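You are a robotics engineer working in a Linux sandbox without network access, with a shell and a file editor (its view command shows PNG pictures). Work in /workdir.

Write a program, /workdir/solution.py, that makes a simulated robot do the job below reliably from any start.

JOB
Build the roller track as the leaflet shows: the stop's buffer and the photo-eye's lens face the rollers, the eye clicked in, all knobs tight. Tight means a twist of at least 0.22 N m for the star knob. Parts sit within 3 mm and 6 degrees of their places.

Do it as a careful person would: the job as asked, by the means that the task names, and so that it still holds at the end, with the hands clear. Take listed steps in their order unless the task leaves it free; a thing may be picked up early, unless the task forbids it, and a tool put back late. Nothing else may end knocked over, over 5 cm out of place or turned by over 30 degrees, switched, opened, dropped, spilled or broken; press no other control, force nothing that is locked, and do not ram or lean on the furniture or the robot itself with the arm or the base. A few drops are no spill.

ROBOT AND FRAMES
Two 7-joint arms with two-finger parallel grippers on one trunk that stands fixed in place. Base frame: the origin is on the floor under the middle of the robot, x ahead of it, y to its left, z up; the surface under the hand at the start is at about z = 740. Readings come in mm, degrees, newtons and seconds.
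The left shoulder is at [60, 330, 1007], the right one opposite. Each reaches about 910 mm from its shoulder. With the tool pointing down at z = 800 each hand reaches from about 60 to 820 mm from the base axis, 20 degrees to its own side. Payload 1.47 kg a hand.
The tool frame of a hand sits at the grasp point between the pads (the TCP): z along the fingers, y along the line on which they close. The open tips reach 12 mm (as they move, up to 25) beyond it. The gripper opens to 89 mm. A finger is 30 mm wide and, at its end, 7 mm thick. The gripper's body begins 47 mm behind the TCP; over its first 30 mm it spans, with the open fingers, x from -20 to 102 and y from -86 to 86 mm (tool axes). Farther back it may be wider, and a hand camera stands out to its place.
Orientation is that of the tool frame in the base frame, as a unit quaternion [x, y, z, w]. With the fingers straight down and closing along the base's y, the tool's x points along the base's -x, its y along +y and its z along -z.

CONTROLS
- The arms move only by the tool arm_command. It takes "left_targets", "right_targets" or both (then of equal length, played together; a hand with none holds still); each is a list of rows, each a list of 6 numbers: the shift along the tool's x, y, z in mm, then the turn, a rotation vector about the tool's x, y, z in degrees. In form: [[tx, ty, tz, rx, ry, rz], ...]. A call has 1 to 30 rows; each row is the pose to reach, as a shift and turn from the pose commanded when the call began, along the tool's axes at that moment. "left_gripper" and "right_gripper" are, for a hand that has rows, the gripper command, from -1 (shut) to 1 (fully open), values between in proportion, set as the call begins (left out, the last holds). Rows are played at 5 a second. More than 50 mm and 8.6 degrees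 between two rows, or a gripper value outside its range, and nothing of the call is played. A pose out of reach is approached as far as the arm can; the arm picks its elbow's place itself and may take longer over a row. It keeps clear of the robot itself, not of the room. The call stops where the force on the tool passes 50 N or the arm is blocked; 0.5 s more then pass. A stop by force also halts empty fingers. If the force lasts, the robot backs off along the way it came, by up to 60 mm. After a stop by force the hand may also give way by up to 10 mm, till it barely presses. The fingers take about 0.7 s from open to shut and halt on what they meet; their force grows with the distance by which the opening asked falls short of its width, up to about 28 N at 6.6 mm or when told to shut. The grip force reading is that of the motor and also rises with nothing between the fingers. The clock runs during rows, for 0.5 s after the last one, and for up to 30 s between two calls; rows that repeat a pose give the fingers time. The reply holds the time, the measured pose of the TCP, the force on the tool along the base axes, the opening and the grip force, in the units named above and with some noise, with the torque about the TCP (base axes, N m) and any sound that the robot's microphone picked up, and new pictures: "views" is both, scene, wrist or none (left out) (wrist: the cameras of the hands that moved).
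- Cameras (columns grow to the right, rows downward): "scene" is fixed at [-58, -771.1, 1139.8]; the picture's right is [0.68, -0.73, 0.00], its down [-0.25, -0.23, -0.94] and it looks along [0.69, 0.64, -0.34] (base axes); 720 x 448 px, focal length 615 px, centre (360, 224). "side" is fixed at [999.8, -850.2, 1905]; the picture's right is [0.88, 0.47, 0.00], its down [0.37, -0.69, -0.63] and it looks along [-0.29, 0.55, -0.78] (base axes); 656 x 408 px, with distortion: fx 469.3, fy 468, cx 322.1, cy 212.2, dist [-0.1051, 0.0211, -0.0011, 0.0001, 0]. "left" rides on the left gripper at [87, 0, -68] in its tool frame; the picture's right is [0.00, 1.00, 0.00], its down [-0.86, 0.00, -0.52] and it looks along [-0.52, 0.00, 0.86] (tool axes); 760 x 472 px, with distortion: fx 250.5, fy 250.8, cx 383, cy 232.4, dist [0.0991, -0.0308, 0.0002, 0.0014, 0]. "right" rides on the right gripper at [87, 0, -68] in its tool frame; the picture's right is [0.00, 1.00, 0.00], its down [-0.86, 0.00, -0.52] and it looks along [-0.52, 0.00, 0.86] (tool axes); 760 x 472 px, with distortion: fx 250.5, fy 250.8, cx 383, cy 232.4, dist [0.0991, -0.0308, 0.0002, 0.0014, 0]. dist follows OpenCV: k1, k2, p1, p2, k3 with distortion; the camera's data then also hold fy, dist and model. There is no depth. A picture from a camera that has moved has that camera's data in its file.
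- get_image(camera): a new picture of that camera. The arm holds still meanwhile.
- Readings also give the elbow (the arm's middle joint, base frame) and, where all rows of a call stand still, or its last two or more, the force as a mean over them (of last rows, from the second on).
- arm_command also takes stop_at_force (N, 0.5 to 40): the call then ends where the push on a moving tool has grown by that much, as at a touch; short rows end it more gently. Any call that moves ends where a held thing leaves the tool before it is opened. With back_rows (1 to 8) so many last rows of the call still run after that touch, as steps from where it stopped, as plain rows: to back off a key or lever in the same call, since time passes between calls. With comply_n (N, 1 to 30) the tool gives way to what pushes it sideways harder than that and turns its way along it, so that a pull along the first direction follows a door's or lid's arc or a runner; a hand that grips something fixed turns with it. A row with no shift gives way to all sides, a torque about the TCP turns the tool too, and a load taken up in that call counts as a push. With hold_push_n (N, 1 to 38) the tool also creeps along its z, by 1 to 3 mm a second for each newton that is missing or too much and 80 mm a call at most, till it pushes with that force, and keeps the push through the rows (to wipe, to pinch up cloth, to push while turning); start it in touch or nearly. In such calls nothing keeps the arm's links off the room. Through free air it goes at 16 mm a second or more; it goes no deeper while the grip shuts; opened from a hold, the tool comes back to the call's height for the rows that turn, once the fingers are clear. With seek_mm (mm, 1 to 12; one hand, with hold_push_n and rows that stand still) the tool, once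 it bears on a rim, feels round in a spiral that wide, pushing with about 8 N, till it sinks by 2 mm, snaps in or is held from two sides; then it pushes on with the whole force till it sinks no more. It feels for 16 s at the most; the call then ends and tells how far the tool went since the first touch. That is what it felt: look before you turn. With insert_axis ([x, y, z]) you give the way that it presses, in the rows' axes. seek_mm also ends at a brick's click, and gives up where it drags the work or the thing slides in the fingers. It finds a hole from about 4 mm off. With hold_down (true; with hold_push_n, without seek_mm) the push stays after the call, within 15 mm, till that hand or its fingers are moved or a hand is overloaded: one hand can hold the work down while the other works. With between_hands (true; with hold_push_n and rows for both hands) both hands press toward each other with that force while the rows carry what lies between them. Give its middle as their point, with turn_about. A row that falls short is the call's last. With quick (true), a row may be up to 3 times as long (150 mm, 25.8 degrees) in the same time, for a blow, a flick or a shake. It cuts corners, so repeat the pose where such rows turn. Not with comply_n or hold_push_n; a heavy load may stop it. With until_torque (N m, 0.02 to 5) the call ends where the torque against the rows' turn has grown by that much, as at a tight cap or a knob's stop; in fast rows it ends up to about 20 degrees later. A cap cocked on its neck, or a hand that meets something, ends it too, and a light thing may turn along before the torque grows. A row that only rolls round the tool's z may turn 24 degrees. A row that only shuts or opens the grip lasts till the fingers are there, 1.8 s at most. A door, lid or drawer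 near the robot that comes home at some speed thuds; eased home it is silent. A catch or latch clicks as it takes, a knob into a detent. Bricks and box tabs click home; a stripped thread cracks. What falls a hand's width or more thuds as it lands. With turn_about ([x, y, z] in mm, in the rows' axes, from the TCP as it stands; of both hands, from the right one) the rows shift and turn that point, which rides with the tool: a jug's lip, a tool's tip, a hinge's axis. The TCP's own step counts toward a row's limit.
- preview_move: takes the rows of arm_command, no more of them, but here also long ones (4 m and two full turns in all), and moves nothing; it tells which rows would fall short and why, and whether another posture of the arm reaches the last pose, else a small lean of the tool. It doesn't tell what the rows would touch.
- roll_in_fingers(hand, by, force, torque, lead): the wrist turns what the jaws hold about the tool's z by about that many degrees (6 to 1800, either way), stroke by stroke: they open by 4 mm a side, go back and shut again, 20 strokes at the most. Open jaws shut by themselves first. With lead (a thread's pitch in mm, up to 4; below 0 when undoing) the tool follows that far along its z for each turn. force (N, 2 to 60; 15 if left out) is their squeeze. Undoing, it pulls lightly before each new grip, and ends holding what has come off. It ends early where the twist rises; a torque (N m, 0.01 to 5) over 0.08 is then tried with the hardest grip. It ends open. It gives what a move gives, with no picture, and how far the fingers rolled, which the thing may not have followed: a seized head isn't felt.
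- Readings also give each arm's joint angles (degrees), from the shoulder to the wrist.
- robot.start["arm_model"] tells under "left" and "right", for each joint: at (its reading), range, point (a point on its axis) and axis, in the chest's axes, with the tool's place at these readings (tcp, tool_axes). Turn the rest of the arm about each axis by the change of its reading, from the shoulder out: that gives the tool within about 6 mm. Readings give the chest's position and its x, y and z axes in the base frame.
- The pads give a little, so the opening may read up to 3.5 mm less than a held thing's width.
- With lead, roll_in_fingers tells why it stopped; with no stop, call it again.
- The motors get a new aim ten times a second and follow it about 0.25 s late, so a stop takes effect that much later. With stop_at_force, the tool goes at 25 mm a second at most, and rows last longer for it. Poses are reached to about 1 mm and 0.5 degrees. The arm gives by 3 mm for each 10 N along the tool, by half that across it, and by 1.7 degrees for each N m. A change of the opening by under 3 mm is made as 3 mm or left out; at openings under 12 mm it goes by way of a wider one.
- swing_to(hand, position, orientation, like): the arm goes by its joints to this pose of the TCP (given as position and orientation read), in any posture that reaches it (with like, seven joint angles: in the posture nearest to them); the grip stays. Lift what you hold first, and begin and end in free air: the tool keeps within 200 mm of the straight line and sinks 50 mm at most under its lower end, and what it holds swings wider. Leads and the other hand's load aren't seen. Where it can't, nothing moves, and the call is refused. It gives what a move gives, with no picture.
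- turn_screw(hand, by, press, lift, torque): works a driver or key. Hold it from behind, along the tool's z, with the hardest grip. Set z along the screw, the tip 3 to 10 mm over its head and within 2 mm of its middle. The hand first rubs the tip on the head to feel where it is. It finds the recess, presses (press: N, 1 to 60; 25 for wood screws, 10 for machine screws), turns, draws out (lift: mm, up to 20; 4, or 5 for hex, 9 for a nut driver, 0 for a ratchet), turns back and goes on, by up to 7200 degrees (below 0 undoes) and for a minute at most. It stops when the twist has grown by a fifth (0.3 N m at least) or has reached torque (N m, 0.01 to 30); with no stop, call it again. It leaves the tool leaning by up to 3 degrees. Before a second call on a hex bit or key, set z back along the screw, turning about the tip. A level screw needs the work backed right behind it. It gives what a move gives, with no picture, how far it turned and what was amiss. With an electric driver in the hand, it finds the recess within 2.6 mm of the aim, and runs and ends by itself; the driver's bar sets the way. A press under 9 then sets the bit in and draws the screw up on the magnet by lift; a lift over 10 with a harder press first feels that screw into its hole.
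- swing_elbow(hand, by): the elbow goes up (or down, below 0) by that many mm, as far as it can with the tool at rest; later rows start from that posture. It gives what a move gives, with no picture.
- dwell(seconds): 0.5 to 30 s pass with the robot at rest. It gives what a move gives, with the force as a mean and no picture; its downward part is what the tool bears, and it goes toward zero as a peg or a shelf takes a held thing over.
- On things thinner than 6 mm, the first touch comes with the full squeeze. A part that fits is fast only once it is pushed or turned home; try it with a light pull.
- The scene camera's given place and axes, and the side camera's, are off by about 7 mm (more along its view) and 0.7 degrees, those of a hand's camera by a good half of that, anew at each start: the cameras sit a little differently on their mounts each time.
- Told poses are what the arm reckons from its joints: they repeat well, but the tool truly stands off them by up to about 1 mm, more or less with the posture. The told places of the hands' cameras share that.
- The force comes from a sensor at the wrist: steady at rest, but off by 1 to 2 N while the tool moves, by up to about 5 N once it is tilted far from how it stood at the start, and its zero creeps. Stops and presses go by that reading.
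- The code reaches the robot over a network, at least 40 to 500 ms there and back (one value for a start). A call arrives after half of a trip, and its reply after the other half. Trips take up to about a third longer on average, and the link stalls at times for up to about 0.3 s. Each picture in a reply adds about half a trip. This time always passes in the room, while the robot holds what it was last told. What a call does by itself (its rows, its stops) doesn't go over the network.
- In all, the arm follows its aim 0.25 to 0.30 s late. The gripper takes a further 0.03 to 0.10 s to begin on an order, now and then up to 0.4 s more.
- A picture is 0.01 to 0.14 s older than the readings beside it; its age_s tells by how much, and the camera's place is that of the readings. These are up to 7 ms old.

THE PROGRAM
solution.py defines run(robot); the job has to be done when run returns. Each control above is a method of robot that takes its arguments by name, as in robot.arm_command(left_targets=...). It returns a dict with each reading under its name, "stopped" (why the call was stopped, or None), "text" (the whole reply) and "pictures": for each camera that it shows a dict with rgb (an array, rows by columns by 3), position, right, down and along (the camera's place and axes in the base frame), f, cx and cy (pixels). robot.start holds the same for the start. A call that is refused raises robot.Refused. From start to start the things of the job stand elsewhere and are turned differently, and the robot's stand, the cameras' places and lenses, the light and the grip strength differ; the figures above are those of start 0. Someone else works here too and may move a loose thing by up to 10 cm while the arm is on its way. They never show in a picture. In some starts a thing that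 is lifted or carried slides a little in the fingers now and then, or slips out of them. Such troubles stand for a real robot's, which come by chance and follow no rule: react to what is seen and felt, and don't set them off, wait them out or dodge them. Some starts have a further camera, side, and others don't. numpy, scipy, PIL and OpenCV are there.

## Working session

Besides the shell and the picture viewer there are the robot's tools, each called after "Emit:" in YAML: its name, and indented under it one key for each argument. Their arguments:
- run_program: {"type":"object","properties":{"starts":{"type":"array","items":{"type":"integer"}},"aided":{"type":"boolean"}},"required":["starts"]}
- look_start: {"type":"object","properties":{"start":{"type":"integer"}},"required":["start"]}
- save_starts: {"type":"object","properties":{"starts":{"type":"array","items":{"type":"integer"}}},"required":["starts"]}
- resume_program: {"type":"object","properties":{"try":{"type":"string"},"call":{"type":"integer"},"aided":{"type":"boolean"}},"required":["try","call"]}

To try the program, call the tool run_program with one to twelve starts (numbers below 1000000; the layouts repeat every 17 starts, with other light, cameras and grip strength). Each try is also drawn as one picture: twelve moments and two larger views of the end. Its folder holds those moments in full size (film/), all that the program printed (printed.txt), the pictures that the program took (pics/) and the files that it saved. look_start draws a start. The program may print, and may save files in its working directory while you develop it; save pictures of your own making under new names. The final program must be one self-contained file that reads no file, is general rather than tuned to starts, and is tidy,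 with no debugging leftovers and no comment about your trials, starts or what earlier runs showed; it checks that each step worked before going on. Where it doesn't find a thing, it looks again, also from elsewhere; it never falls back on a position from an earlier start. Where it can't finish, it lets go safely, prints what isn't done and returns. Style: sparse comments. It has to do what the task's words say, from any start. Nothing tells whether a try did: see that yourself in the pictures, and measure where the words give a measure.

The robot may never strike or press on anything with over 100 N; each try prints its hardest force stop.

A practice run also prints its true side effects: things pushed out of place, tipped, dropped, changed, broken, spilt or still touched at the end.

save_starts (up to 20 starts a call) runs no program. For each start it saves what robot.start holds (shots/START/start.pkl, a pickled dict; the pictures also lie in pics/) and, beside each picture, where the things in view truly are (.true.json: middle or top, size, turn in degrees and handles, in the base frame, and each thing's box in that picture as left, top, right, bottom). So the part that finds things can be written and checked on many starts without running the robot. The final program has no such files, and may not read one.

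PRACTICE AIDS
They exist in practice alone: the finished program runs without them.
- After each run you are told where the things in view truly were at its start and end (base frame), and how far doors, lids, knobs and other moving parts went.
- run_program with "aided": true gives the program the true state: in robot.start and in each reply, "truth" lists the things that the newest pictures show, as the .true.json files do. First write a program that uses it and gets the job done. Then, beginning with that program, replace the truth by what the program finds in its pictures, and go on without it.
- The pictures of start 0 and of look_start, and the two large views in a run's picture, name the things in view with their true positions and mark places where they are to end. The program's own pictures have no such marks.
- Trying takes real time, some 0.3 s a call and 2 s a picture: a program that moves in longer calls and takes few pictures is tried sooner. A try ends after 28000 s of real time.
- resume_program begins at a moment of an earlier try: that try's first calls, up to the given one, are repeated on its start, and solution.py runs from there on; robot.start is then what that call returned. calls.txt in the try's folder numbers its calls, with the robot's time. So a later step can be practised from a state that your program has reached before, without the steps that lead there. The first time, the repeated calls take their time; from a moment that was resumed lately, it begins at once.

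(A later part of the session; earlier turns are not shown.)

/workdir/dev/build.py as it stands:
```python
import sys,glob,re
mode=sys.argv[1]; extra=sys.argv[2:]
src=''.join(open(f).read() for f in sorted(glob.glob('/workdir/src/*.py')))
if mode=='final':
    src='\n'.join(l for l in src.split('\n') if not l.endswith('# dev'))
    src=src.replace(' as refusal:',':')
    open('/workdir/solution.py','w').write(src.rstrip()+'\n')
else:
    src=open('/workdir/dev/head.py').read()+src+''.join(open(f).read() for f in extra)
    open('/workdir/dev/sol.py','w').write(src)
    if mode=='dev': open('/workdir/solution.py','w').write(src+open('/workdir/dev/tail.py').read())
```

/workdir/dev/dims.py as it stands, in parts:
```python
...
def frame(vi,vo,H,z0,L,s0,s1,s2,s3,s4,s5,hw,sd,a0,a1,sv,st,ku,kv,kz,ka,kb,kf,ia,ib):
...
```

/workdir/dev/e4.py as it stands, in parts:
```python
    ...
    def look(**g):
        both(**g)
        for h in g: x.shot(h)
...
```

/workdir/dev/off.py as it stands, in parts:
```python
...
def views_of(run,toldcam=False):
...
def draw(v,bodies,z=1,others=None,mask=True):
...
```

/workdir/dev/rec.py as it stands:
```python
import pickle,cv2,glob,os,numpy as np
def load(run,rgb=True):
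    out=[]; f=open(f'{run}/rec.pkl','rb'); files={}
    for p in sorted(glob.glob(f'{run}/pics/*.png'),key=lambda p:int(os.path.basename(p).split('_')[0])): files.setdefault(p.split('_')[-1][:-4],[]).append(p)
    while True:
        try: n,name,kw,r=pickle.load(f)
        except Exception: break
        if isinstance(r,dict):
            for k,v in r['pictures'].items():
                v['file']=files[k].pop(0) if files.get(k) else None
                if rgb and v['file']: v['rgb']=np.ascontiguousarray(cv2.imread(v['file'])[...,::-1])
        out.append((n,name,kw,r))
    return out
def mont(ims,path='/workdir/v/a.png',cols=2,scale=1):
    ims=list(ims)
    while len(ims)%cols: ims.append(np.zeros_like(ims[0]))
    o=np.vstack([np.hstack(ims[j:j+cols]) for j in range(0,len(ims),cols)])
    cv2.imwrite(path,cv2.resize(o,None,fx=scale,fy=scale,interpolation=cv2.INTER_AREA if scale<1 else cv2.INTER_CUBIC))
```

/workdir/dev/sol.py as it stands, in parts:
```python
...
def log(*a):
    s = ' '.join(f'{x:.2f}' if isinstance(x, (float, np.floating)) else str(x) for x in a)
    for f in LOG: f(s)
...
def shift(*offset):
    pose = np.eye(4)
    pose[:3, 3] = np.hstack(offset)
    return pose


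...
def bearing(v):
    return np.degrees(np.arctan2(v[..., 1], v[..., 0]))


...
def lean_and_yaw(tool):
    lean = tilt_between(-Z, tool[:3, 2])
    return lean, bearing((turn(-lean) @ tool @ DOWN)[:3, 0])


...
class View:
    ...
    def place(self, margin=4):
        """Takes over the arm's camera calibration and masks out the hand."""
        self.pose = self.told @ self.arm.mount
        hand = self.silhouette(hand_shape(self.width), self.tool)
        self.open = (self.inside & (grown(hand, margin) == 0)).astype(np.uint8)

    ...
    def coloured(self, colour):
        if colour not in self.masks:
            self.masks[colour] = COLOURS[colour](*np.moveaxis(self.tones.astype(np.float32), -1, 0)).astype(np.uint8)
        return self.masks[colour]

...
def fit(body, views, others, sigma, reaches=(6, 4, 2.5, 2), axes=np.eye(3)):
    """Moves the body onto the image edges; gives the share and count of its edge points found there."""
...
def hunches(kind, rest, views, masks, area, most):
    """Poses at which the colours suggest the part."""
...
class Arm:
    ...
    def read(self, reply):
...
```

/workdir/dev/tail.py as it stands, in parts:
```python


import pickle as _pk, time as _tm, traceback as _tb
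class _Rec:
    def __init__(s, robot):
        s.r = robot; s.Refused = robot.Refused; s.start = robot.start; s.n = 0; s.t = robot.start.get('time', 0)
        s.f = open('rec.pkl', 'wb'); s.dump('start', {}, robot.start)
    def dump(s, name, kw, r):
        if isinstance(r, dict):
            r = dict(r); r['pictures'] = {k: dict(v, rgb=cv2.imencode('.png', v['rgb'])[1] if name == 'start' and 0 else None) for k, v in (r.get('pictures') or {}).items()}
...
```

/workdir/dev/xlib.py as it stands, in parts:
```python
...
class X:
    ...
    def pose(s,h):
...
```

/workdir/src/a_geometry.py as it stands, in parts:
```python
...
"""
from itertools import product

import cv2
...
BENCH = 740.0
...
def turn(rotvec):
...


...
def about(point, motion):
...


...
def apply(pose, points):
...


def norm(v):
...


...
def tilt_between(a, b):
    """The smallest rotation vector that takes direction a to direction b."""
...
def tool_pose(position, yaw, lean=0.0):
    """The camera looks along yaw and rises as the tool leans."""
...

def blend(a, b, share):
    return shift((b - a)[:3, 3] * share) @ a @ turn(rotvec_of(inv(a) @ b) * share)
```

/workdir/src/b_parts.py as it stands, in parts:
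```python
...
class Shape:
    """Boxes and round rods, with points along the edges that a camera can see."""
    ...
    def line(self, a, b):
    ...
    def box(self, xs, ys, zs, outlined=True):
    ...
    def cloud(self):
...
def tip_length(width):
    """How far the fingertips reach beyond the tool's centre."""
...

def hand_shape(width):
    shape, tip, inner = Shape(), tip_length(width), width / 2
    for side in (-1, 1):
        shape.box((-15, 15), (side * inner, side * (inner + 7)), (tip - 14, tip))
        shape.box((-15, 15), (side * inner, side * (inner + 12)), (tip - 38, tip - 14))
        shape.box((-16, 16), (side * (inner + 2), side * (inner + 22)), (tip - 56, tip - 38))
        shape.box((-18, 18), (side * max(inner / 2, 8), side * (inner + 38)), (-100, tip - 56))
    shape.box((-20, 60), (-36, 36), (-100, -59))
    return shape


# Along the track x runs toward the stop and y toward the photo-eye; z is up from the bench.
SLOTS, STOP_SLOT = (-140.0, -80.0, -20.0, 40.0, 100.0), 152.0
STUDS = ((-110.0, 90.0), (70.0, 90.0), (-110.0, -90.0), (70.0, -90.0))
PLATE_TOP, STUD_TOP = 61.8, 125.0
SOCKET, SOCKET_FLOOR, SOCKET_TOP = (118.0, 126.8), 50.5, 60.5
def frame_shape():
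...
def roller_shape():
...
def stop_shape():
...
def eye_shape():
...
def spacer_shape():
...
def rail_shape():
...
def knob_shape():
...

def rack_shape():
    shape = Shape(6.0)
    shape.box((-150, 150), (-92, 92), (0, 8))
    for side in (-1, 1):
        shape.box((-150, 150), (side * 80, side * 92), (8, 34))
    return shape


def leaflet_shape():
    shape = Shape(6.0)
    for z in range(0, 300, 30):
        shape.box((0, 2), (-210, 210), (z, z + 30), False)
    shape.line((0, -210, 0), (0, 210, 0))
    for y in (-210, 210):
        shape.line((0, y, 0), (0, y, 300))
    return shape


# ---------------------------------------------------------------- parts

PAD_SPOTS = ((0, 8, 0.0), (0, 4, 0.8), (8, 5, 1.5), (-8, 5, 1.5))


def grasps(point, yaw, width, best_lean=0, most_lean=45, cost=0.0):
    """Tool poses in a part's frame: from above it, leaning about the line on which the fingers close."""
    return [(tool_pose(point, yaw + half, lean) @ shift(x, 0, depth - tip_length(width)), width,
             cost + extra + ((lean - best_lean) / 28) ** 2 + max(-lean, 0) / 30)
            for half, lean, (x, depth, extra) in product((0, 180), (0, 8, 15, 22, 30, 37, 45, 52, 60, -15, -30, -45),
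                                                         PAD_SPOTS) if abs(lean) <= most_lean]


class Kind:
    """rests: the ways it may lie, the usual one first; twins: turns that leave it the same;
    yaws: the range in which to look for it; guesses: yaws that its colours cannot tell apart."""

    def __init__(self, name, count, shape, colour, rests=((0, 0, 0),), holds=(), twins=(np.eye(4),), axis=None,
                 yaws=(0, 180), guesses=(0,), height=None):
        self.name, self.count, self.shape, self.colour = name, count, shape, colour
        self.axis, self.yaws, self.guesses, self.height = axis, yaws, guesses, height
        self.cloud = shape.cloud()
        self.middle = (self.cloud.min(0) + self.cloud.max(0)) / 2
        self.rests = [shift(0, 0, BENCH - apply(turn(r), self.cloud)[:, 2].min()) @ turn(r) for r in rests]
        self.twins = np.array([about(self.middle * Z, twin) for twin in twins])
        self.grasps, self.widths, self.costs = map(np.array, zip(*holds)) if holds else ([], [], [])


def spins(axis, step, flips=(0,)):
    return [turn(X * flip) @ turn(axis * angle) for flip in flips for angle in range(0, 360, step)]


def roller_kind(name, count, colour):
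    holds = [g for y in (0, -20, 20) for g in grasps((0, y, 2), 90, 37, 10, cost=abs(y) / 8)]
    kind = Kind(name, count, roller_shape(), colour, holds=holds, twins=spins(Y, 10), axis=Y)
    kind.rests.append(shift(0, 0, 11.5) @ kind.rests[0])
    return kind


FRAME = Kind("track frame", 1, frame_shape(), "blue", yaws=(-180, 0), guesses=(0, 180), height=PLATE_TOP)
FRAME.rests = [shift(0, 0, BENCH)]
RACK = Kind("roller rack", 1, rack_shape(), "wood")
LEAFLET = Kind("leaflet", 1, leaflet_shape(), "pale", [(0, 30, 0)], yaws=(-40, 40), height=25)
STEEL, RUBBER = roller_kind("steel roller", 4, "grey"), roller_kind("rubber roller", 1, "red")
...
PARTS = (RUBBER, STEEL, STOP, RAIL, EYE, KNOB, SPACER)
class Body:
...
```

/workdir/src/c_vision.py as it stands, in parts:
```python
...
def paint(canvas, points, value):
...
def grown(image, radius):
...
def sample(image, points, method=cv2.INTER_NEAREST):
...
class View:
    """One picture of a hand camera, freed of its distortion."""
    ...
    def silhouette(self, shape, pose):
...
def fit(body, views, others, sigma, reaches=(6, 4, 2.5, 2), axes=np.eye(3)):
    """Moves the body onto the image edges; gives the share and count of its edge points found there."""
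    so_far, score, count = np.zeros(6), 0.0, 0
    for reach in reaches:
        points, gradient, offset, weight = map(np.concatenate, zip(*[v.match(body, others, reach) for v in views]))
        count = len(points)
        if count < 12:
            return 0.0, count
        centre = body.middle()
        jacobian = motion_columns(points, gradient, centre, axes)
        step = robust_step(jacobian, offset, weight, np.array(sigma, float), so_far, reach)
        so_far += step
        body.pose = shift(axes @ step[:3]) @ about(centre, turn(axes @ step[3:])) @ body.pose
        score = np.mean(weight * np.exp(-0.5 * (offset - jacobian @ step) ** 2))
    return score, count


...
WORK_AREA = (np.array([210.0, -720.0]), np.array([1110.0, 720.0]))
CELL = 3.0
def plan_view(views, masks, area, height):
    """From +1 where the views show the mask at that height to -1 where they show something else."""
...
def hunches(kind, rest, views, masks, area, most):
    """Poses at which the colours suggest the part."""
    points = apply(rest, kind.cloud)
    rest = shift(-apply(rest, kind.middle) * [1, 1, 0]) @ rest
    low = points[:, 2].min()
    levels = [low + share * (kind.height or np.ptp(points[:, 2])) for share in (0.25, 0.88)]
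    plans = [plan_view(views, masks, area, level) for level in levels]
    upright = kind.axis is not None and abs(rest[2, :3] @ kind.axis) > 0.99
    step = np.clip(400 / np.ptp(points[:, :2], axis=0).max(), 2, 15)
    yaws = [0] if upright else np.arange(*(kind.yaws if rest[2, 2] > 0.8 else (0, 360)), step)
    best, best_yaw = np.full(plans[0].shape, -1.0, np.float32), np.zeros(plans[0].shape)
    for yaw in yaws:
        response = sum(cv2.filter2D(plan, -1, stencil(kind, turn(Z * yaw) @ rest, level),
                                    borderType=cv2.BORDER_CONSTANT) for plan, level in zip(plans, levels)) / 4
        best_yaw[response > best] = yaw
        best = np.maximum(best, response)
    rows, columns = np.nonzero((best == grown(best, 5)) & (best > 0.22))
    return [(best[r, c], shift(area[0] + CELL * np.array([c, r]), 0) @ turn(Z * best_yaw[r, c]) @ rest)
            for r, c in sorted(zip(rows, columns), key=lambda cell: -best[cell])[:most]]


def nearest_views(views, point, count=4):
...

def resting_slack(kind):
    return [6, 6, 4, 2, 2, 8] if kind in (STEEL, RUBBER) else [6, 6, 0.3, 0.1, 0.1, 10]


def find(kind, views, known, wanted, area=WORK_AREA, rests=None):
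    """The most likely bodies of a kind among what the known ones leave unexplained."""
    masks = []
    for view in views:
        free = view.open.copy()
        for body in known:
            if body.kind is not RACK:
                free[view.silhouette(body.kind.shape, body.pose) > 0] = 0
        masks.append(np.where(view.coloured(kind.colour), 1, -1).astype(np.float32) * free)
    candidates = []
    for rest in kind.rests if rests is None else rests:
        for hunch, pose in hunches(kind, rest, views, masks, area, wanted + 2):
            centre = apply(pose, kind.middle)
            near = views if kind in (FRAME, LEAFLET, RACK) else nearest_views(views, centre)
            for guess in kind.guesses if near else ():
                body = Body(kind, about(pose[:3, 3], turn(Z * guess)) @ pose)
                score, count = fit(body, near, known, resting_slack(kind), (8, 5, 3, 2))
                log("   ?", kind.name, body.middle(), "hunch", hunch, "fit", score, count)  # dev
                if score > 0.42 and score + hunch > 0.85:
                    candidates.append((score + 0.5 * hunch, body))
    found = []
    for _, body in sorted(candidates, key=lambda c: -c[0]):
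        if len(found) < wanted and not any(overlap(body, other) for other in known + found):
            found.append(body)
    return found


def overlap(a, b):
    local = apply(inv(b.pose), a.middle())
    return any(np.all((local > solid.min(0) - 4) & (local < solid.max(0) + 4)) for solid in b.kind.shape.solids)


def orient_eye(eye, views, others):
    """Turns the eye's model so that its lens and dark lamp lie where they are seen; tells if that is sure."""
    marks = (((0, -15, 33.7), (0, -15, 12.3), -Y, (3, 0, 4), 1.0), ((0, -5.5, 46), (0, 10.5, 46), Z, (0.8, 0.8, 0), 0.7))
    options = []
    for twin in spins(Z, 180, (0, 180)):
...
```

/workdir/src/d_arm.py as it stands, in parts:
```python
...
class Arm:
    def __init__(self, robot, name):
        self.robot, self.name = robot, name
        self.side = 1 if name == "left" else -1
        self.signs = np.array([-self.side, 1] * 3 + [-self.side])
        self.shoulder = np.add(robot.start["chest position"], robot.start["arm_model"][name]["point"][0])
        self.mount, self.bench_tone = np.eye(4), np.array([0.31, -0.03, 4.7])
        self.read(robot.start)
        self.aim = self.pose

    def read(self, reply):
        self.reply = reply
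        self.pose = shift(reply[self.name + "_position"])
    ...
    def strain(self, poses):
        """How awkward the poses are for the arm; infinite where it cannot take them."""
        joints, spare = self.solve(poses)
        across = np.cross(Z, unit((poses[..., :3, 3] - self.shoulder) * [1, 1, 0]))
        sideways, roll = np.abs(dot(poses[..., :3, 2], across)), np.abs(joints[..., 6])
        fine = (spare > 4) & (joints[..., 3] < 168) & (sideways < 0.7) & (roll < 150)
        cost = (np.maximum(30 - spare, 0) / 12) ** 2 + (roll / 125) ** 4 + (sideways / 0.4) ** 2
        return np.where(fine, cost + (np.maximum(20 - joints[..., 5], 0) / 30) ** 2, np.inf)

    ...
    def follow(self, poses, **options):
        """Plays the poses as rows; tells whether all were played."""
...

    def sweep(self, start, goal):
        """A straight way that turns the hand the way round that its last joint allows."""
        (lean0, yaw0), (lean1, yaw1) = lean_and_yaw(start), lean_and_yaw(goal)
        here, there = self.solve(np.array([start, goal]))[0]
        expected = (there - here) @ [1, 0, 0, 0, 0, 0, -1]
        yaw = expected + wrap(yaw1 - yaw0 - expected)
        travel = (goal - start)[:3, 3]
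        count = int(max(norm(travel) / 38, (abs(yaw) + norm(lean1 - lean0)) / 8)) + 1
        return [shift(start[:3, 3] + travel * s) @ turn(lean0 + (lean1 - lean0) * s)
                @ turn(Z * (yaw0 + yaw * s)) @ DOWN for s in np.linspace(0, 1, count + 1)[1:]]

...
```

```bash
cd /workdir && python3 - <<'E'
import re
p='src/b_parts.py'; s=open(p).read()
a=s.index('def rack_shape'); b=s.index('# ---------------------------------------------------------------- parts')
s=s[:a]+'''def rack_shape():
    shape = Shape(6.0)
    shape.box((-150, 150), (-81, 81), (0, 6))
    for side in (-1, 1):
        shape.box((-150, 150), (side * 81, side * 93), (0, 36))
    return shape


def leaflet_shape():
    shape = Shape(6.0)
    shape.box((0, 200), (-210, 210), (0, 6), False)
    for step in range(10):
        shape.box((15 * step + 7, 160), (-210, 210), (6 + 26 * step, 32 + 26 * step), False)
    shape.line((0, -210, 6), (0, 210, 6))
    for y in (-210, 210):
        shape.line((0, y, 6), (149, y, 263))
    return shape


'''+s[b:]
s=s.replace('LEAFLET = Kind("leaflet", 1, leaflet_shape(), "pale", [(0, 30, 0)], yaws=(-40, 40), height=25)','LEAFLET = Kind("leaflet", 1, leaflet_shape(), "pale", yaws=(-40, 40), height=20)')
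open(p,'w').write(s)
E
python3 dev/build.py lib; cd dev; cat > t.py <<'E'
from off import *
KN={k.name:k for k in (FRAME,RACK,LEAFLET)+PARTS}
D2=pickle.load(open('det.pkl','rb')); PP=pickle.load(open('prep.pkl','rb'))
ims=[]
import time
for run in sorted(glob.glob('/workdir/runs/006*')):
    arms,V,T=views_of(run)
    for a,m in zip(arms.values(),PP[run][0]): a.mount=m
    for v in V: v.place()
    f=Body(FRAME,PP[run][1][0][1]); B=[f]
    t0=time.time()
    m=[np.where(v.coloured('pale'),1,-1).astype(np.float32)*v.open for v in V]
    H=hunches(LEAFLET,LEAFLET.rests[0],V,m,(f.pose[:2,3]+[100,-400],f.pose[:2,3]+[600,400]),3)
    for h,P in H[:2]:
        b=Body(LEAFLET,P); s=fit(b,V,B,[10,10,.3,.1,.1,5],(20,14,10,6,4,3)); print(run[-2:],round(h,2),np.round(s,2),P[:3,3],bearing(P[:,0]).round(),b.pose[:3,3],b.pose[:3,3]-f.pose[:3,3],bearing(b.pose[:,0]).round(),round(time.time()-t0,1))
E
python3 t.py
```

```text
34 0.31 [  0.75 649.  ] [730.94  52.47 740.  ] -2.0 [742.9   51.92 739.72] [204.02 -25.05  -0.24] -2.0 0.6
34 0.31 [  0.89 628.  ] [727.94  16.47 740.  ] -2.0 [741.89  12.85 739.59] [203.01 -64.12  -0.37] -2.0 0.7
36 0.35 [  0.91 760.  ] [ 680.59 -109.03  740.  ] 4.0 [ 692.47 -109.25  739.67] [207.12 -53.2   -0.23] 5.0 0.6
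36 0.33 [  0.76 784.  ] [677.59 -70.03 740.  ] 4.0 [688.97 -70.54 739.58] [203.62 -14.49  -0.32] 5.0 0.7
37 0.35 [  0.78 541.  ] [847.78 -95.51 740.  ] 0.0 [860.08 -89.8  739.91] [ 189.3  -100.29   -0.  ] -0.0 0.5
37 0.26 [  0.19 505.  ] [952.98 -97.08 740.  ] 38.0 [ 961.18 -101.44  740.05] [ 290.4  -111.93    0.14] 38.0 0.6
44 0.3 [  0.83 565.  ] [758.84 -52.44 740.  ] -8.0 [774.54 -50.35 740.1 ] [250.67  21.01   0.12] -8.0 0.5
44 0.29 [  0.74 569.  ] [755.84 -73.44 740.  ] -8.0 [773.23 -59.03 740.23] [249.37  12.33   0.26] -8.0 0.6
47 0.3 [  0.76 619.  ] [814.75 151.18 740.  ] 2.0 [827.22 148.21 739.97] [210.53  16.54   0.07] 3.0 0.6
47 0.29 [  0.78 610.  ] [814.75 127.18 740.  ] 2.0 [828.37 126.75 740.  ] [211.68  -4.92   0.09] 3.0 0.7
48 0.28 [  0.85 476.  ] [859.78 270.39 740.  ] -2.0 [872.82 271.   740.14] [232.09 162.1    0.17] -1.0 0.6
48 0.27 [  0.94 531.  ] [856.72 206.9  740.  ] 0.0 [872.12 210.   740.19] [231.4  101.1    0.22] -1.0 0.7
49 0.29 [  0.77 562.  ] [810.79 196.51 740.  ] -2.0 [825.52 185.54 740.2 ] [233.79  69.52   0.25] -1.0 0.6
49 0.28 [  0.19 414.  ] [903.93 -96.54 740.  ] 38.0 [905.13 -96.3  740.06] [ 313.4  -212.33    0.11] 39.0 0.7
50 0.37 [  0.86 735.  ] [708.06 -46.19 740.  ] 14.0 [722.36 -46.28 739.6 ] [230.27 -67.27  -0.23] 16.0 0.6
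50 0.36 [  0.75 735.  ] [702.06 -25.19 740.  ] 14.0 [719.95 -37.69 739.55] [227.86 -58.69  -0.28] 16.0 0.7
```

```bash
cd /workdir/dev; cat > t.py <<'E'
from off import *
KN={k.name:k for k in (FRAME,RACK,LEAFLET)+PARTS}
D2=pickle.load(open('det.pkl','rb')); PP=pickle.load(open('prep.pkl','rb'))
ims=[]
import time
for run in sorted(glob.glob('/workdir/runs/006*')):
    arms,V,T=views_of(run)
    for a,m in zip(arms.values(),PP[run][0]): a.mount=m
    for v in V: v.place()
    f=Body(FRAME,PP[run][1][0][1]); B=[f]
    t0=time.time()
    m=[np.where(v.coloured('pale'),1,-1).astype(np.float32)*v.open for v in V]
    h,P=hunches(LEAFLET,LEAFLET.rests[0],V,m,(f.pose[:2,3]+[100,-400],f.pose[:2,3]+[600,400]),1)[0]
    R=[]
    for dy in range(-100,101,25):
        b=Body(LEAFLET,P@shift(12,dy,0)); s=fit(b,V,B,[10,10,.3,.1,.1,5],(20,12,6,3)); R.append((s[0],b))
    s,b=max(R,key=lambda r:r[0])
    print(run[-2:],round(h,2),np.round([r[0] for r in R],2),b.pose[:3,3]-f.pose[:3,3],bearing(b.pose[:,0]).round(),round(time.time()-t0,1))
    if run[-2:] in('48','49','47'): ims+=[draw(V[1],[b]),draw(V[14],[b])]
mont(ims)
E
python3 t.py
```

```text
34 0.31 [0.71 0.75 0.86 0.89 0.75 0.72 0.68 0.67 0.68] [203.02 -64.12  -0.38] -2.0 1.3
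36 0.35 [0.72 0.76 0.78 0.86 0.91 0.76 0.75 0.72 0.69] [207.12 -53.21  -0.23] 5.0 1.3
37 0.35 [0.76 0.77 0.9  0.93 0.78 0.78 0.72 0.69 0.65] [ 189.26 -130.85   -0.04] -0.0 1.1
44 0.3 [0.61 0.64 0.65 0.65 0.81 0.73 0.73 0.69 0.67] [250.67  20.92   0.11] -8.0 1.1
47 0.3 [0.78 0.91 0.92 0.78 0.76 0.72 0.69 0.7  0.63] [213.79 -44.06   0.15] 3.0 1.2
48 0.28 [0.77 0.94 0.94 0.85 0.85 0.8  0.78 0.81 0.69] [231.4  101.09   0.21] -1.0 1.1
49 0.29 [0.74 0.88 0.88 0.77 0.77 0.72 0.7  0.69 0.62] [232.73  25.67   0.23] -1.0 1.1
50 0.37 [0.66 0.68 0.69 0.81 0.84 0.67 0.64 0.6  0.57] [230.33 -67.18  -0.34] 16.0 1.3
```

View /workdir/v/a.png

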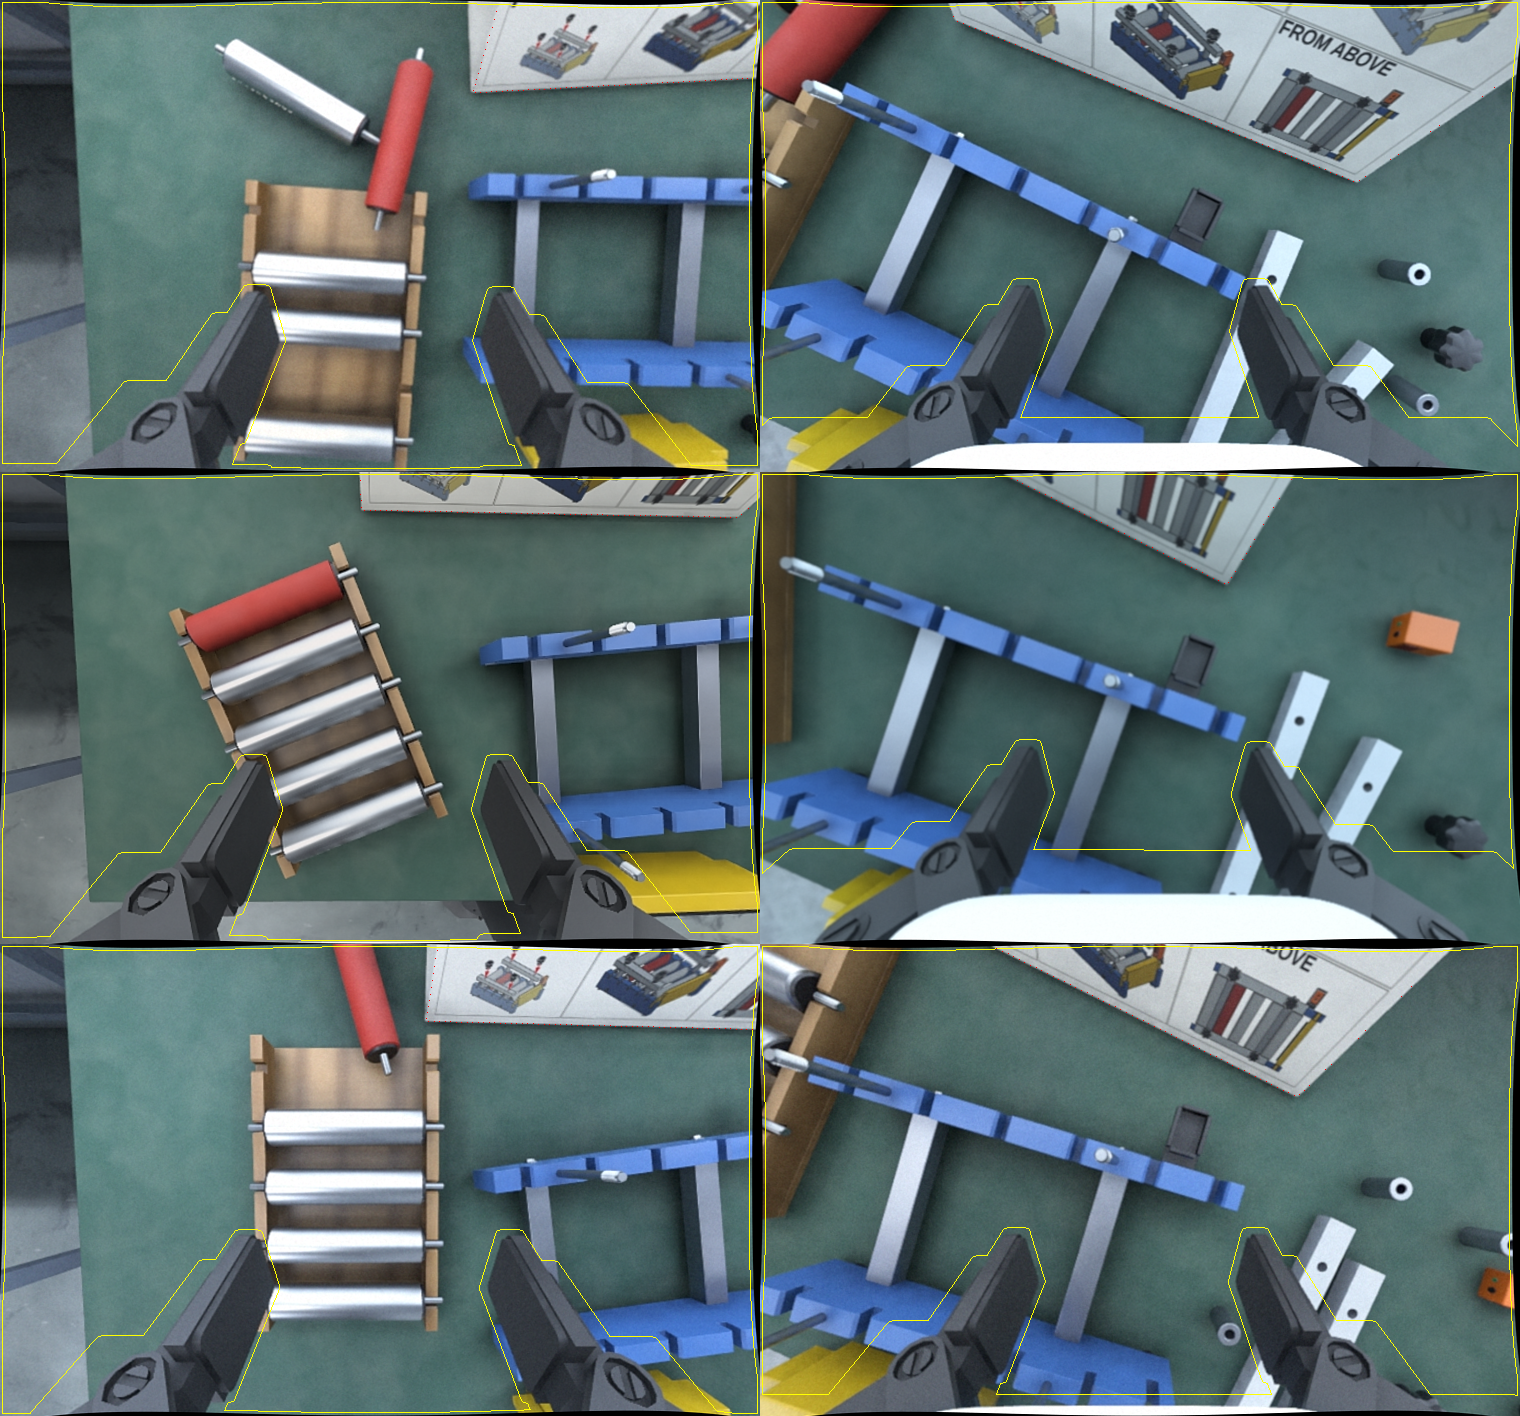

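```bash
cd /workdir && python3 - <<'E'
p='src/a_geometry.py'; s=open(p).read()
s=s.replace("from itertools import product\n","from collections import namedtuple\nfrom functools import lru_cache\nfrom itertools import product\n")
s=s.replace('''def blend(a, b, share):''','''def raised(pose, height):
    return shift(0, 0, height) @ pose


def blend(a, b, share):''')
open(p,'w').write(s)

p='src/b_parts.py'; s=open(p).read()
a=s.index('def hand_shape'); b=s.index('# Along the track')
s=s[:a]+'''def hand_shape(width, play=0.0):
    shape, tip, inner, outer = Shape(), tip_length(width), width / 2, width / 2 + play
    for side in (-1, 1):
        shape.box((-15, 15), (side * inner, side * (outer + 7)), (tip - 14, tip), False)
        shape.box((-15, 15), (side * inner, side * (outer + 12)), (tip - 38, tip - 14), False)
        shape.box((-16, 16), (side * (inner + 2), side * (outer + 22)), (tip - 56, tip - 38), False)
        shape.box((-18, 18), (side * max(inner / 2, 8), side * (outer + 38)), (-100, tip - 56), False)
    shape.box((-20, 60), (-36, 36), (-100, -59), False)
    return shape


'''+s[b:]
a=s.index('PAD_SPOTS =')
s=s[:a]+'''PAD_SPOTS = ((0, 8, 0.0), (0, 4, 0.8), (8, 5, 1.5), (-8, 5, 1.5))
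LEANS = (-30, -15, 0, 8, 15, 22, 30, 37, 45, 52, 60)


def grasps(point, yaws, width, best_lean=0, leans=(-15, 45), cost=0.0):
    """Tool poses in a part's frame: from above it, leaning about the line on which the fingers close."""
    return [(tool_pose(point, yaw, lean) @ shift(x, 0, depth - tip_length(width)), width,
             cost + extra + ((lean - best_lean) / 28) ** 2 + max(-lean, 0) / 30)
            for yaw, lean, (x, depth, extra) in product(yaws, LEANS, PAD_SPOTS) if leans[0] <= lean <= leans[1]]


class Kind:
    """rests: the ways it may lie, the usual one first; twins: turns that leave it the same;
    yaws: the range in which to look for it; guesses: placings that its colours cannot tell apart;
    entry: how far above its seat it first meets the frame."""

    def __init__(self, name, count, shape, colour, rests=((0, 0, 0),), holds=(), twins=(np.eye(4),), axis=None,
                 yaws=(0, 180), guesses=(np.eye(4),), height=None, entry=0.0):
        self.name, self.count, self.shape, self.colour, self.entry = name, count, shape, colour, entry
        self.axis, self.yaws, self.guesses, self.height = axis, yaws, guesses, height
        self.cloud = shape.cloud()
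        self.middle = (self.cloud.min(0) + self.cloud.max(0)) / 2
        self.rests = [self.resting(turn(rest)) for rest in rests]
        self.twins = np.array([about(self.middle * Z, twin) for twin in twins])
        self.grasps, self.widths, self.costs = map(np.array, zip(*holds)) if holds else ([], [], [])

    def resting(self, pose):
        """The pose, shifted onto the bench at the origin."""
        return shift(-apply(pose, self.middle)[:2], BENCH - apply(pose, self.cloud)[:, 2].min()) @ pose


def spins(axis, step, flips=(0,)):
    return [turn(X * flip) @ turn(axis * angle) for flip in flips for angle in range(0, 360, step)]


def roller_kind(name, count, colour):
    holds = [g for y in (0, -20, 20) for g in grasps((0, y, 2), [90], 37, 12, cost=abs(y) / 8)]
    kind = Kind(name, count, roller_shape(), colour, holds=holds, twins=spins(Y, 10, (0, 180)), axis=Y, entry=24)
    kind.rests.append(raised(kind.rests[0], 11.5))
    return kind


def eye_grasps():
    holds = grasps((0, 0, 36), (90, 270), 20, 15)
    for x in (0, -3, 3):
        holds += grasps((x, 0, 36), (0, 180), 30, 15, (-30, 60), abs(x) / 6)
    flat = grasps((0, 0, 26), (0, 180), 30, 0, (0, 30)) + grasps((0, 0, 26), (90, 270), 46, 0, (0, 30))
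    return holds + [(about((0, 0, 23), turn(Y * a)) @ pose, width, cost) for a in (-90, 90) for pose, width, cost in flat]


FRAME = Kind("track frame", 1, frame_shape(), "blue", yaws=(-180, 0), height=PLATE_TOP,
             guesses=[turn(Z * yaw) @ shift(x, 0, 0) for yaw in (0, 180) for x in (0, -60, 60)])
FRAME.rests = [shift(0, 0, BENCH)]
RACK = Kind("roller rack", 1, rack_shape(), "wood")
LEAFLET = Kind("leaflet", 1, leaflet_shape(), "pale", yaws=(-40, 40), height=20,
               guesses=[shift(12, y, 0) for y in range(-100, 101, 25)])
STEEL, RUBBER = roller_kind("steel roller", 4, "grey"), roller_kind("rubber roller", 1, "red")
STOP = Kind("end stop", 1, stop_shape(), "yellow", [(0, 0, 0), (0, 90, 0), (0, -96, 0)], entry=36,
            guesses=spins(Z, 180),
            holds=[g for y in (0, -25, 25) for g in grasps((-2.9, y, 55), (90, 270), 23.8, 10, cost=abs(y) / 10)])
EYE = Kind("photo-eye", 1, eye_shape(), "orange", [(0, 90, 0), (0, 0, 0), (90, 0, 0)], eye_grasps(), entry=10)
SPACER = Kind("spacer", 4, spacer_shape(), "grey", [(0, 0, 0), (90, 0, 0)], axis=Z, entry=63,
              twins=spins(Z, 15, (0, 180)), holds=grasps((0, 0, 8), [0], 20, 20, (-30, 60)))
RAIL = Kind("guide rail", 2, rail_shape(), "pale", [(0, 0, 0), (90, 0, 0)], twins=spins(Z, 180, (0, 180)), entry=31,
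            holds=[g for x in (0, -20, 20) for g in grasps((x, 0, 2.5), [0], 26, 8, cost=abs(x) / 8)])
KNOB = Kind("star knob", 4, knob_shape(), "dark", [(0, 0, 0), (180, 0, 0), (63, 0, 0)], axis=Z, entry=5.8,
            twins=spins(Z, 15), guesses=[turn(Z * yaw) for yaw in (0, 17, 34)],
            holds=grasps((0, 0, 22), [0], 37.3, 8, (-30, 60)))
PARTS = (RUBBER, STEEL, STOP, RAIL, EYE, KNOB, SPACER)

KNOB_START, KNOB_TIGHT = 119.2, 112.0
STEPS = ([(RUBBER if x == SLOTS[1] else STEEL, shift(x, 0, 53.3)) for x in SLOTS[::-1]]
         + [(STOP, shift(STOP_SLOT, 0, 25.7)), (EYE, shift(SOCKET, SOCKET_FLOOR))]
         + [(SPACER, shift(stud, 78)) for stud in STUDS]
         + [(RAIL, shift(-20, y, 103)) for y in (90, -90)]
         + [(KNOB, shift(stud, KNOB_START)) for stud in STUDS])


class Body:
    """seat: its pose in the frame, once it is mounted."""

    def __init__(self, kind, pose):
        self.kind, self.pose = kind, pose
        self.seat, self.oriented = None, kind is not EYE

    def middle(self):
        return apply(self.pose, self.kind.middle)


'''
open(p,'w').write(s)

p='src/c_vision.py'; s=open(p).read()
s=s.replace('''    """Poses at which the colours suggest the part."""
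    points = apply(rest, kind.cloud)
    rest = shift(-apply(rest, kind.middle) * [1, 1, 0]) @ rest
''','''    """Placings of the resting part at which the colours suggest it."""
    points = apply(rest, kind.cloud)
''')
s=s.replace("@ turn(Z * best_yaw[r, c]) @ rest)","@ turn(Z * best_yaw[r, c]))")
a=s.index('def resting_slack'); b=s.index('def overlap')
s=s[:a]+'''def resting_slack(kind):
    return [8, 8, 4, 2, 2, 8] if kind in (STEEL, RUBBER) else [8, 8, 0.3, 0.1, 0.1, 10]


def colour_masks(kind, views, known):
    """+1 for the part's colour, -1 for others, and 0 where the hand or a known thing is."""
    masks = []
    for view in views:
        free = view.open.copy()
        for body in known:
            if body.kind is not RACK:
                free[view.silhouette(body.kind.shape, body.pose) > 0] = 0
        masks.append(np.where(view.coloured(kind.colour), 1, -1).astype(np.float32) * free)
    return masks


def find(kind, views, known, wanted, area=WORK_AREA, rests=None):
    """The most likely bodies of a kind among what the known ones leave unexplained."""
    masks, candidates = colour_masks(kind, views, known), []
    large = kind in (FRAME, LEAFLET, RACK)
    for rest in kind.rests if rests is None else rests:
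        for hunch, place in hunches(kind, rest, views, masks, area, 1 if large else wanted + 2):
            near = views if large else nearest_views(views, apply(place @ rest, kind.middle))
            for guess in kind.guesses if near else ():
                body = Body(kind, place @ guess @ rest)
                score = fit(body, near, known, resting_slack(kind), (20, 12, 6, 3) if large else (8, 5, 3, 2))
                log("   ?", kind.name, body.middle(), "hunch", hunch, "fit", score)  # dev
                if score > 0.42 and score + hunch > 0.85:
                    candidates.append((score + 0.5 * hunch, body))
    found = []
    for _, body in sorted(candidates, key=lambda c: -c[0]):
        if len(found) < wanted and not any(overlap(body, other) for other in known + found):
            found.append(body)
    return found


def refit(body, views, others, sigma, axes=np.eye(3), reaches=(10, 6, 4, 2.5, 2)):
    """As fit, but a round part keeps its spin."""
    kind, start, middle, trials = body.kind, body.pose, body.middle(), []
    for guess in kind.guesses if kind is KNOB else [np.eye(4)]:
        body.pose = start @ guess
        trials.append((fit(body, views, others, sigma, reaches, axes), body.pose))
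    score, body.pose = max(trials, key=lambda trial: trial[0])
    if kind.axis is not None:
        tilt = tilt_between(start[:3, :3] @ kind.axis, body.pose[:3, :3] @ kind.axis)
        body.pose = shift(body.middle() - middle) @ about(middle, turn(tilt)) @ start
    return score


def bench_outline(views):
    plan = plan_view(views, [(view.coloured("bench") * 2.0 - 1).astype(np.float32) * view.open for view in views],
                     WORK_AREA, BENCH)
    rows, columns = np.nonzero(cv2.erode((plan > 0.5).astype(np.uint8), np.ones((7, 7))))
    return cv2.convexHull(np.float32(WORK_AREA[0] + CELL * np.c_[columns, rows]))[:, 0]


'''+s[b:]
s=s.replace('''gives the share and count of its edge points found there."""
    so_far, score, count = np.zeros(6), 0.0, 0''','''gives the share of its edge points found there."""
    so_far, score = np.zeros(6), 0.0''').replace('''        count = len(points)
        if count < 12:
            return 0.0, count
''','''        if len(points) < 12:
            return 0.0
''').replace("    return score, count\n","    return score\n")
open(p,'w').write(s.rstrip()+'\n\n\n')

p='src/d_arm.py'; s=open(p).read()
s=s.replace('''        self.aim = self.pose

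''','''        self.aim = self.pose
        self.load, self.held, self.load_width = None, None, 0.0

''',1)
s=s.replace("(sideways < 0.7) & (roll < 150)","(sideways < 0.7) & (roll < 150)\n        fine &= poses[..., 1, 3] * self.side > -230")
s=s.replace('''    def sweep(self''','''    def look(self):
        self.follow([self.aim], views="wrist")
        return View(self, self.reply["pictures"][self.name])

    def sweep(self''')
open(p,'w').write(s)
E
cat > src/e_plan.py <<'E'
# ---------------------------------------------------------------- room to move

GRID, GRID_CORNER, GRID_SHAPE = 2.0, np.array([0.0, -900.0]), (900, 650)
HAND_BULK = (((-38, -52, -150), (38, 52, -70)), ((60, -25, -105), (118, 25, -52)), ((-45, -45, -270), (45, 45, -150)))
LEAST_PLAY, HOVER, REGRASP_COST = 3.5, 60.0, 7.0

Move = namedtuple("Move", "cost body arm grasp source target final")


def skin(low, high, step):
    points = np.array(list(product(*[np.linspace(a, b, int((b - a - 0.1) / step) + 2) for a, b in zip(low, high)])))
    return points[((points == low) | (points == high)).any(1)]


@lru_cache(None)
def hand_points(width, play):
    """Points on the fingers, and on the rest of the hand."""
    boxes = hand_shape(width, play).boxes + list(HAND_BULK)
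    fingers = [skin(low, high, 10) for low, high in boxes if low[2] > tip_length(width) - 40]
    bulk = [skin(low, high, 17 if low[2] > -200 else 30) for low, high in boxes if low[2] < tip_length(width) - 40]
    return np.vstack(fingers), np.vstack(bulk)


class Relief:
    """The heights of the things on the bench, widened by 2, 6 and 12 mm."""

    def __init__(self, bodies):
        self.heights = np.zeros(GRID_SHAPE, np.float32)
        solids = [apply(body.pose, solid) for body in bodies for solid in body.kind.shape.solids]
        for solid in sorted(solids, key=lambda points: points[:, 2].max()):
            paint(self.heights, (solid[:, :2] - GRID_CORNER) / GRID, float(solid[:, 2].max() - BENCH))
        self.layers = cv2.merge([grown(self.heights, radius) for radius in (1, 3, 6)])

    def gaps(self, poses, points):
        """For each pose and widening, the least height of the points over the things."""
        gaps = [np.zeros((0, 3))]
        for first in range(0, len(poses), 300):
            rows = np.float32(shift(-GRID_CORNER, -BENCH) @ poses[first:first + 300])
            x, y, z = (rows[:, i] @ np.float32(np.c_[points, np.ones(len(points))].T) for i in range(3))
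            under = cv2.remap(self.layers, x / GRID, y / GRID, cv2.INTER_NEAREST)
            gaps.append(np.stack([(z - under[..., i]).min(1) for i in range(3)], axis=1))
        return np.vstack(gaps)

    def crowding(self, tools, width, play=LEAST_PLAY):
        """How tight it is for the hand at these poses; infinite where it would touch something."""
        fingers, bulk = (self.gaps(tools, points) for points in hand_points(width, play))
        cost = 2.0 * (fingers[:, 1] < 1.5) + 0.5 * (fingers[:, 2] < 1.5) + (fingers[:, 0] < 3) + 2.0 * (bulk[:, 2] < 10)
        return np.where((fingers[:, 0] > 1.5) & (bulk[:, 1] > 3), cost, np.inf)


def grasp_options(arms, kind, pose, relief, rise, most=12):
    """For each arm and grasp of the part at this pose: the cost, and the twin of the pose to use."""
    tools = pose @ kind.twins @ kind.grasps[:, None]
    steep = tools[..., 2, 2] < -0.48
    costs = np.full((len(arms),) + steep.shape, np.inf)
    for arm, cost in zip(arms, costs):
        strain = np.maximum(arm.strain(tools[steep]), arm.strain(raised(tools[steep], rise)))
        cost[steep] = strain + (tools[steep][:, 2, 1] / 0.3) ** 2
        cost[cost > np.sort(cost, axis=1)[:, :most][:, -1:]] = np.inf
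    for width in np.unique(kind.widths):
        chosen = np.isfinite(costs).any(0) & (kind.widths == width)[:, None]
        costs[:, chosen] += relief.crowding(tools[chosen], width)
    return costs.min(2).ravel(), costs.argmin(2).ravel()


def free_places(arms, kind, rests, relief, outline):
    """Poses in which the part can be put down on the bench for a new grasp."""
    blocked = np.ones(GRID_SHAPE, np.uint8)
    paint(blocked, (outline - GRID_CORNER) / GRID, 0)
    from_edge = cv2.distanceTransform(1 - blocked, cv2.DIST_L2, 3) * GRID
    room = cv2.distanceTransform((relief.heights == 0).astype(np.uint8), cv2.DIST_L2, 3) * GRID
    spots = np.array(list(product(range(280, 780, 15), range(-540, 541, 15))), float)
    distances = np.array([norm(spots - arm.shoulder[:2]) for arm in arms])
    merit = (np.minimum(sample(room, (spots - GRID_CORNER) / GRID)[0], 80)
             - 0.15 * np.clip(distances.max(0) - 620, 0, 250) - 0.4 * np.maximum(distances.min(0) - 600, 0))
    spots, places = spots[np.argsort(-merit)], []
    for rest in rests:
        upright = kind.axis is not None and abs(rest[2, :3] @ kind.axis) > 0.99
        for yaw in [0] if upright else range(0, 360, 45):
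            footprint = apply(turn(Z * yaw) @ rest, kind.cloud)[:, :2]
            cells = (spots[:, None] + footprint - GRID_CORNER) / GRID
            free = spots[(sample(room, cells).min(1) > 14) & (sample(from_edge, cells).min(1) > 12)]
            for _ in range(16 if upright else 8):
                if len(free):
                    places.append(shift(free[0], 0) @ turn(Z * yaw) @ rest)
                    free = free[norm(free - free[0]) > 75]
    return places


def plan_move(arms, body, goal, relief, places=()):
    """The first move of the cheapest way to the goal, with new grasps at the given places."""
    kind, count = body.kind, len(body.kind.grasps)
    handling = np.tile(kind.costs, len(arms)) + REGRASP_COST
    start, start_twins = grasp_options(arms, kind, body.pose, relief, HOVER)
    ends = [grasp_options(arms, kind, goal, relief, kind.entry + 12)]
    ends += [grasp_options(arms, kind, place, relief, HOVER, 4) for place in places]
    costs, twins = map(np.array, zip(*ends))
    to_go = np.r_[0, np.full(len(places), np.inf)]
    for _ in range(3):
        to_go[1:] = (costs[1:] + handling + (costs + to_go[:, None]).min(0)).min(1)
    totals = start + handling + costs + to_go[:, None]
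    end, choice = np.unravel_index(totals.argmin(), totals.shape)
    return Move(totals[end, choice], body, arms[choice // count], choice % count, kind.twins[start_twins[choice]],
                [goal, *places][end] @ kind.twins[twins[end, choice]], end == 0)


E
python3 dev/build.py lib; cd dev; cat > t.py <<'E'
from off import *
import time
KN={k.name:k for k in (FRAME,RACK,LEAFLET)+PARTS}
print({k.name:(len(k.grasps),len(k.twins)) for k in PARTS},[len(p) for p in hand_points(20,3.5)])
PP=pickle.load(open('prep.pkl','rb')); out={}
for run in sorted(glob.glob('/workdir/runs/006*')):
    arms,V,T=views_of(run)
    for a,m in zip(arms.values(),PP[run][0]): a.mount=m
    for v in V: v.place()
    f=Body(FRAME,PP[run][1][0][1]); B=[f]; t0=time.time()
    B+=find(LEAFLET,V,B,1,(f.pose[:2,3]+[100,-400],f.pose[:2,3]+[600,400]))
    B+=find(RACK,V,B,1)
    for k in PARTS: B+=find(k,V,B,k.count,rests=k.rests[:2 if k in(STEEL,RUBBER) else 1])
    e=[b for b in B if b.kind is EYE][0]
    o=bench_outline(V)
    print(run[-2:],len(B),orient_eye(e,V,B),o.min(0),o.max(0),round(time.time()-t0,1))
    out[run]=([(b.kind.name,b.pose) for b in B],o)
pickle.dump(out,open('det2.pkl','wb'))
E
python3 t.py
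```

```text
{'rubber roller': (96, 72), 'steel roller': (96, 72), 'end stop': (192, 1), 'guide rail': (96, 4), 'photo-eye': (488, 1), 'star knob': (44, 24), 'spacer': (44, 48)} [156, 642]
34 20 True [ 330. -588.] [1011.  690.] 17.0
36 20 False [ 333. -690.] [1005.  588.] 16.8
37 20 True [ 432. -639.] [1107.  639.] 16.4
44 20 False [ 333. -690.] [1014.  591.] 17.2
47 20 False [ 381. -540.] [1062.  717.] 17.3
48 19 True [ 432. -540.] [1029.  717.] 16.9
49 20 False [ 381. -540.] [1065.  717.] 16.4
50 19 False [ 282. -639.] [960. 636.] 16.4
```

```bash
cd /workdir/dev; cat > simplan.py <<'E'
from off import *
import time,sys
KN={k.name:k for k in (FRAME,RACK,LEAFLET)+PARTS}
D=pickle.load(open('det2.pkl','rb'))
for run,(bs,o) in D.items():
    if len(sys.argv)>1 and run[-2:] not in sys.argv[1:]: continue
    R=load(run,False)
    class Rb: start=R[0][3]
    arms=[Arm(Rb,n) for n in('left','right')]
    B=[Body(KN[n],P) for n,P in bs]; f=B[0]; t0=time.time(); txt=''
    for kind,seat in STEPS:
        goal=f.pose@seat; txt+=f' | {kind.name[:4]}'
        for it in range(5):
            loose=[b for b in B if b.kind is kind and b.seat is None]
            if not loose: txt+=' none'; break
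            rel={b:Relief([x for x in B if x is not b]) for b in loose}
            m=min((plan_move(arms,b,goal,rel[b]) for b in loose),key=lambda m:m.cost)
            if m.cost>2*REGRASP_COST+2:
                b=min(loose,key=lambda b:(grasp_options(arms,kind,b.pose,rel[b],HOVER)[0]+np.tile(kind.costs,2)).min())
                rests=[kind.resting(np.eye(4))]+([kind.resting(b.pose)] if b.pose[2,2]<.9 else [])
                m=min(m,plan_move(arms,b,goal,rel[b],free_places(arms,kind,rests,rel[b],o)),key=lambda m:m.cost)
            if not np.isfinite(m.cost): txt+=' NOPLAN'; break
            G=kind.grasps[m.grasp]
            l0=norm(lean_and_yaw(m.body.pose@m.source@G)[0]); l1=norm(lean_and_yaw(m.target@G)[0])
            txt+=f' {m.arm.name[0]}{m.cost-7:.0f}/{l0:.0f}>{l1:.0f}'+('' if m.final else f'@{m.target[0,3]:.0f},{m.target[1,3]:.0f}')
            m.body.pose=m.target
            if m.final: m.body.seat=seat; break
    print(run[-2:],int(run[-2:])%17,round(time.time()-t0),txt)
E
python3 simplan.py
```

```text
34 0 2  | stee l2/18>15 | stee l2/13>13 | stee l2/13>13 | rubb l2/16>18 | stee l1/8>13 | end  l1/8>8 | phot r23/8>8@366,-402 r14/60>30 | spac l3/0>0 | spac r3/0>0 | spac r3/0>0 | spac l3/0>0 | guid r1/15>15 | guid r0/0>0 | star l0/8>8 | star r0/8>8 | star r0/8>8 | star l0/0>0
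36 2 1  | stee l1/0>10 | stee l2/8>13 | stee l1/1>0 | rubb l1/13>18 | stee l1/8>13 | end  l3/0>0 | phot r20/30>60@520,-510 r0/8>8 | spac l3/0>0 | spac r3/0>0 | spac r3/0>0 | spac r5/15>15 | guid r0/0>0 | guid r0/0>0 | star r0/8>8 | star r0/8>8 | star r0/8>8 | star r4/15>15
37 3 1  | stee l2/18>15 | stee l2/8>13 | stee l2/8>13 | rubb l3/18>18 | stee l1/8>13 | end  r3/0>0 | phot r20/30>60@475,165 r4/15>15 | spac l5/15>15 | spac r5/22>22 | spac r5/15>15 | spac r3/0>0 | guid r15/45>45 | guid r0/0>0 | star l0/15>15 | star r0/15>15 | star r0/8>8 | star r0/15>15
44 10 1  | stee l2/8>13 | stee l1/8>13 | stee l2/10>0 | rubb l2/15>18 | stee r5/8>8 | end  r1/8>8 | phot r14/60>30 | spac l3/0>0 | spac r3/0>0 | spac r3/0>0 | spac r5/15>15 | guid r0/0>0 | guid NOPLAN | star r0/8>8 | star r0/8>8 | star r0/8>8 | star r0/8>8
47 13 1  | stee l1/19>15 | stee l1/7>13 | stee l1/0>0 | rubb l1/12>18 | stee l1/8>13 | end  r1/8>8 | phot r20/30>60@430,60 l4/15>15 | spac l3/0>0 | spac r5/22>22 | spac r7/45>45 | spac r3/0>0 | guid l1/8>8 | guid NOPLAN | star l0/8>8 | star r0/22>22 | star r2/22>22 | star r0/8>8
48 14 1  | stee l2/18>15 | stee l2/0>10 | stee l1/0>0 | rubb l7/18>18 | stee l1/8>13 | end  r1/8>8 | phot NOPLAN | spac l3/8>8 | spac r5/22>22 | spac r5/15>15 | spac none | guid l4/22>22 | guid r0/0>0 | star l2/8>8 | star r0/22>22 | star r0/15>15 | star r0/22>22
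49 15 1  | stee l1/0>10 | stee l2/8>13 | stee l1/0>0 | rubb l6/22>24 | stee l1/8>13 | end  r1/8>8 | phot r22/30>60@415,15 l2/22>22 | spac l3/0>0 | spac r5/15>15 | spac r5/22>22 | spac r3/0>0 | guid l3/8>8 | guid r0/0>0 | star r3/37>37 | star r0/15>15 | star r0/8>8 | star r0/8>8
50 16 2  | stee l1/1>10 | stee l1/8>13 | stee l2/0>10 | rubb l2/15>18 | stee none | end  l1/8>8 | phot r23/0>0@310,-7 l16/30>60@310,-30 l0/8>8 | spac l5/0>0 | spac r3/0>0 | spac r3/0>0 | spac r5/0>0 | guid r0/8>8 | guid r0/0>0 | star r0/8>8 | star r0/8>8 | star r0/8>8 | star r0/8>8
```

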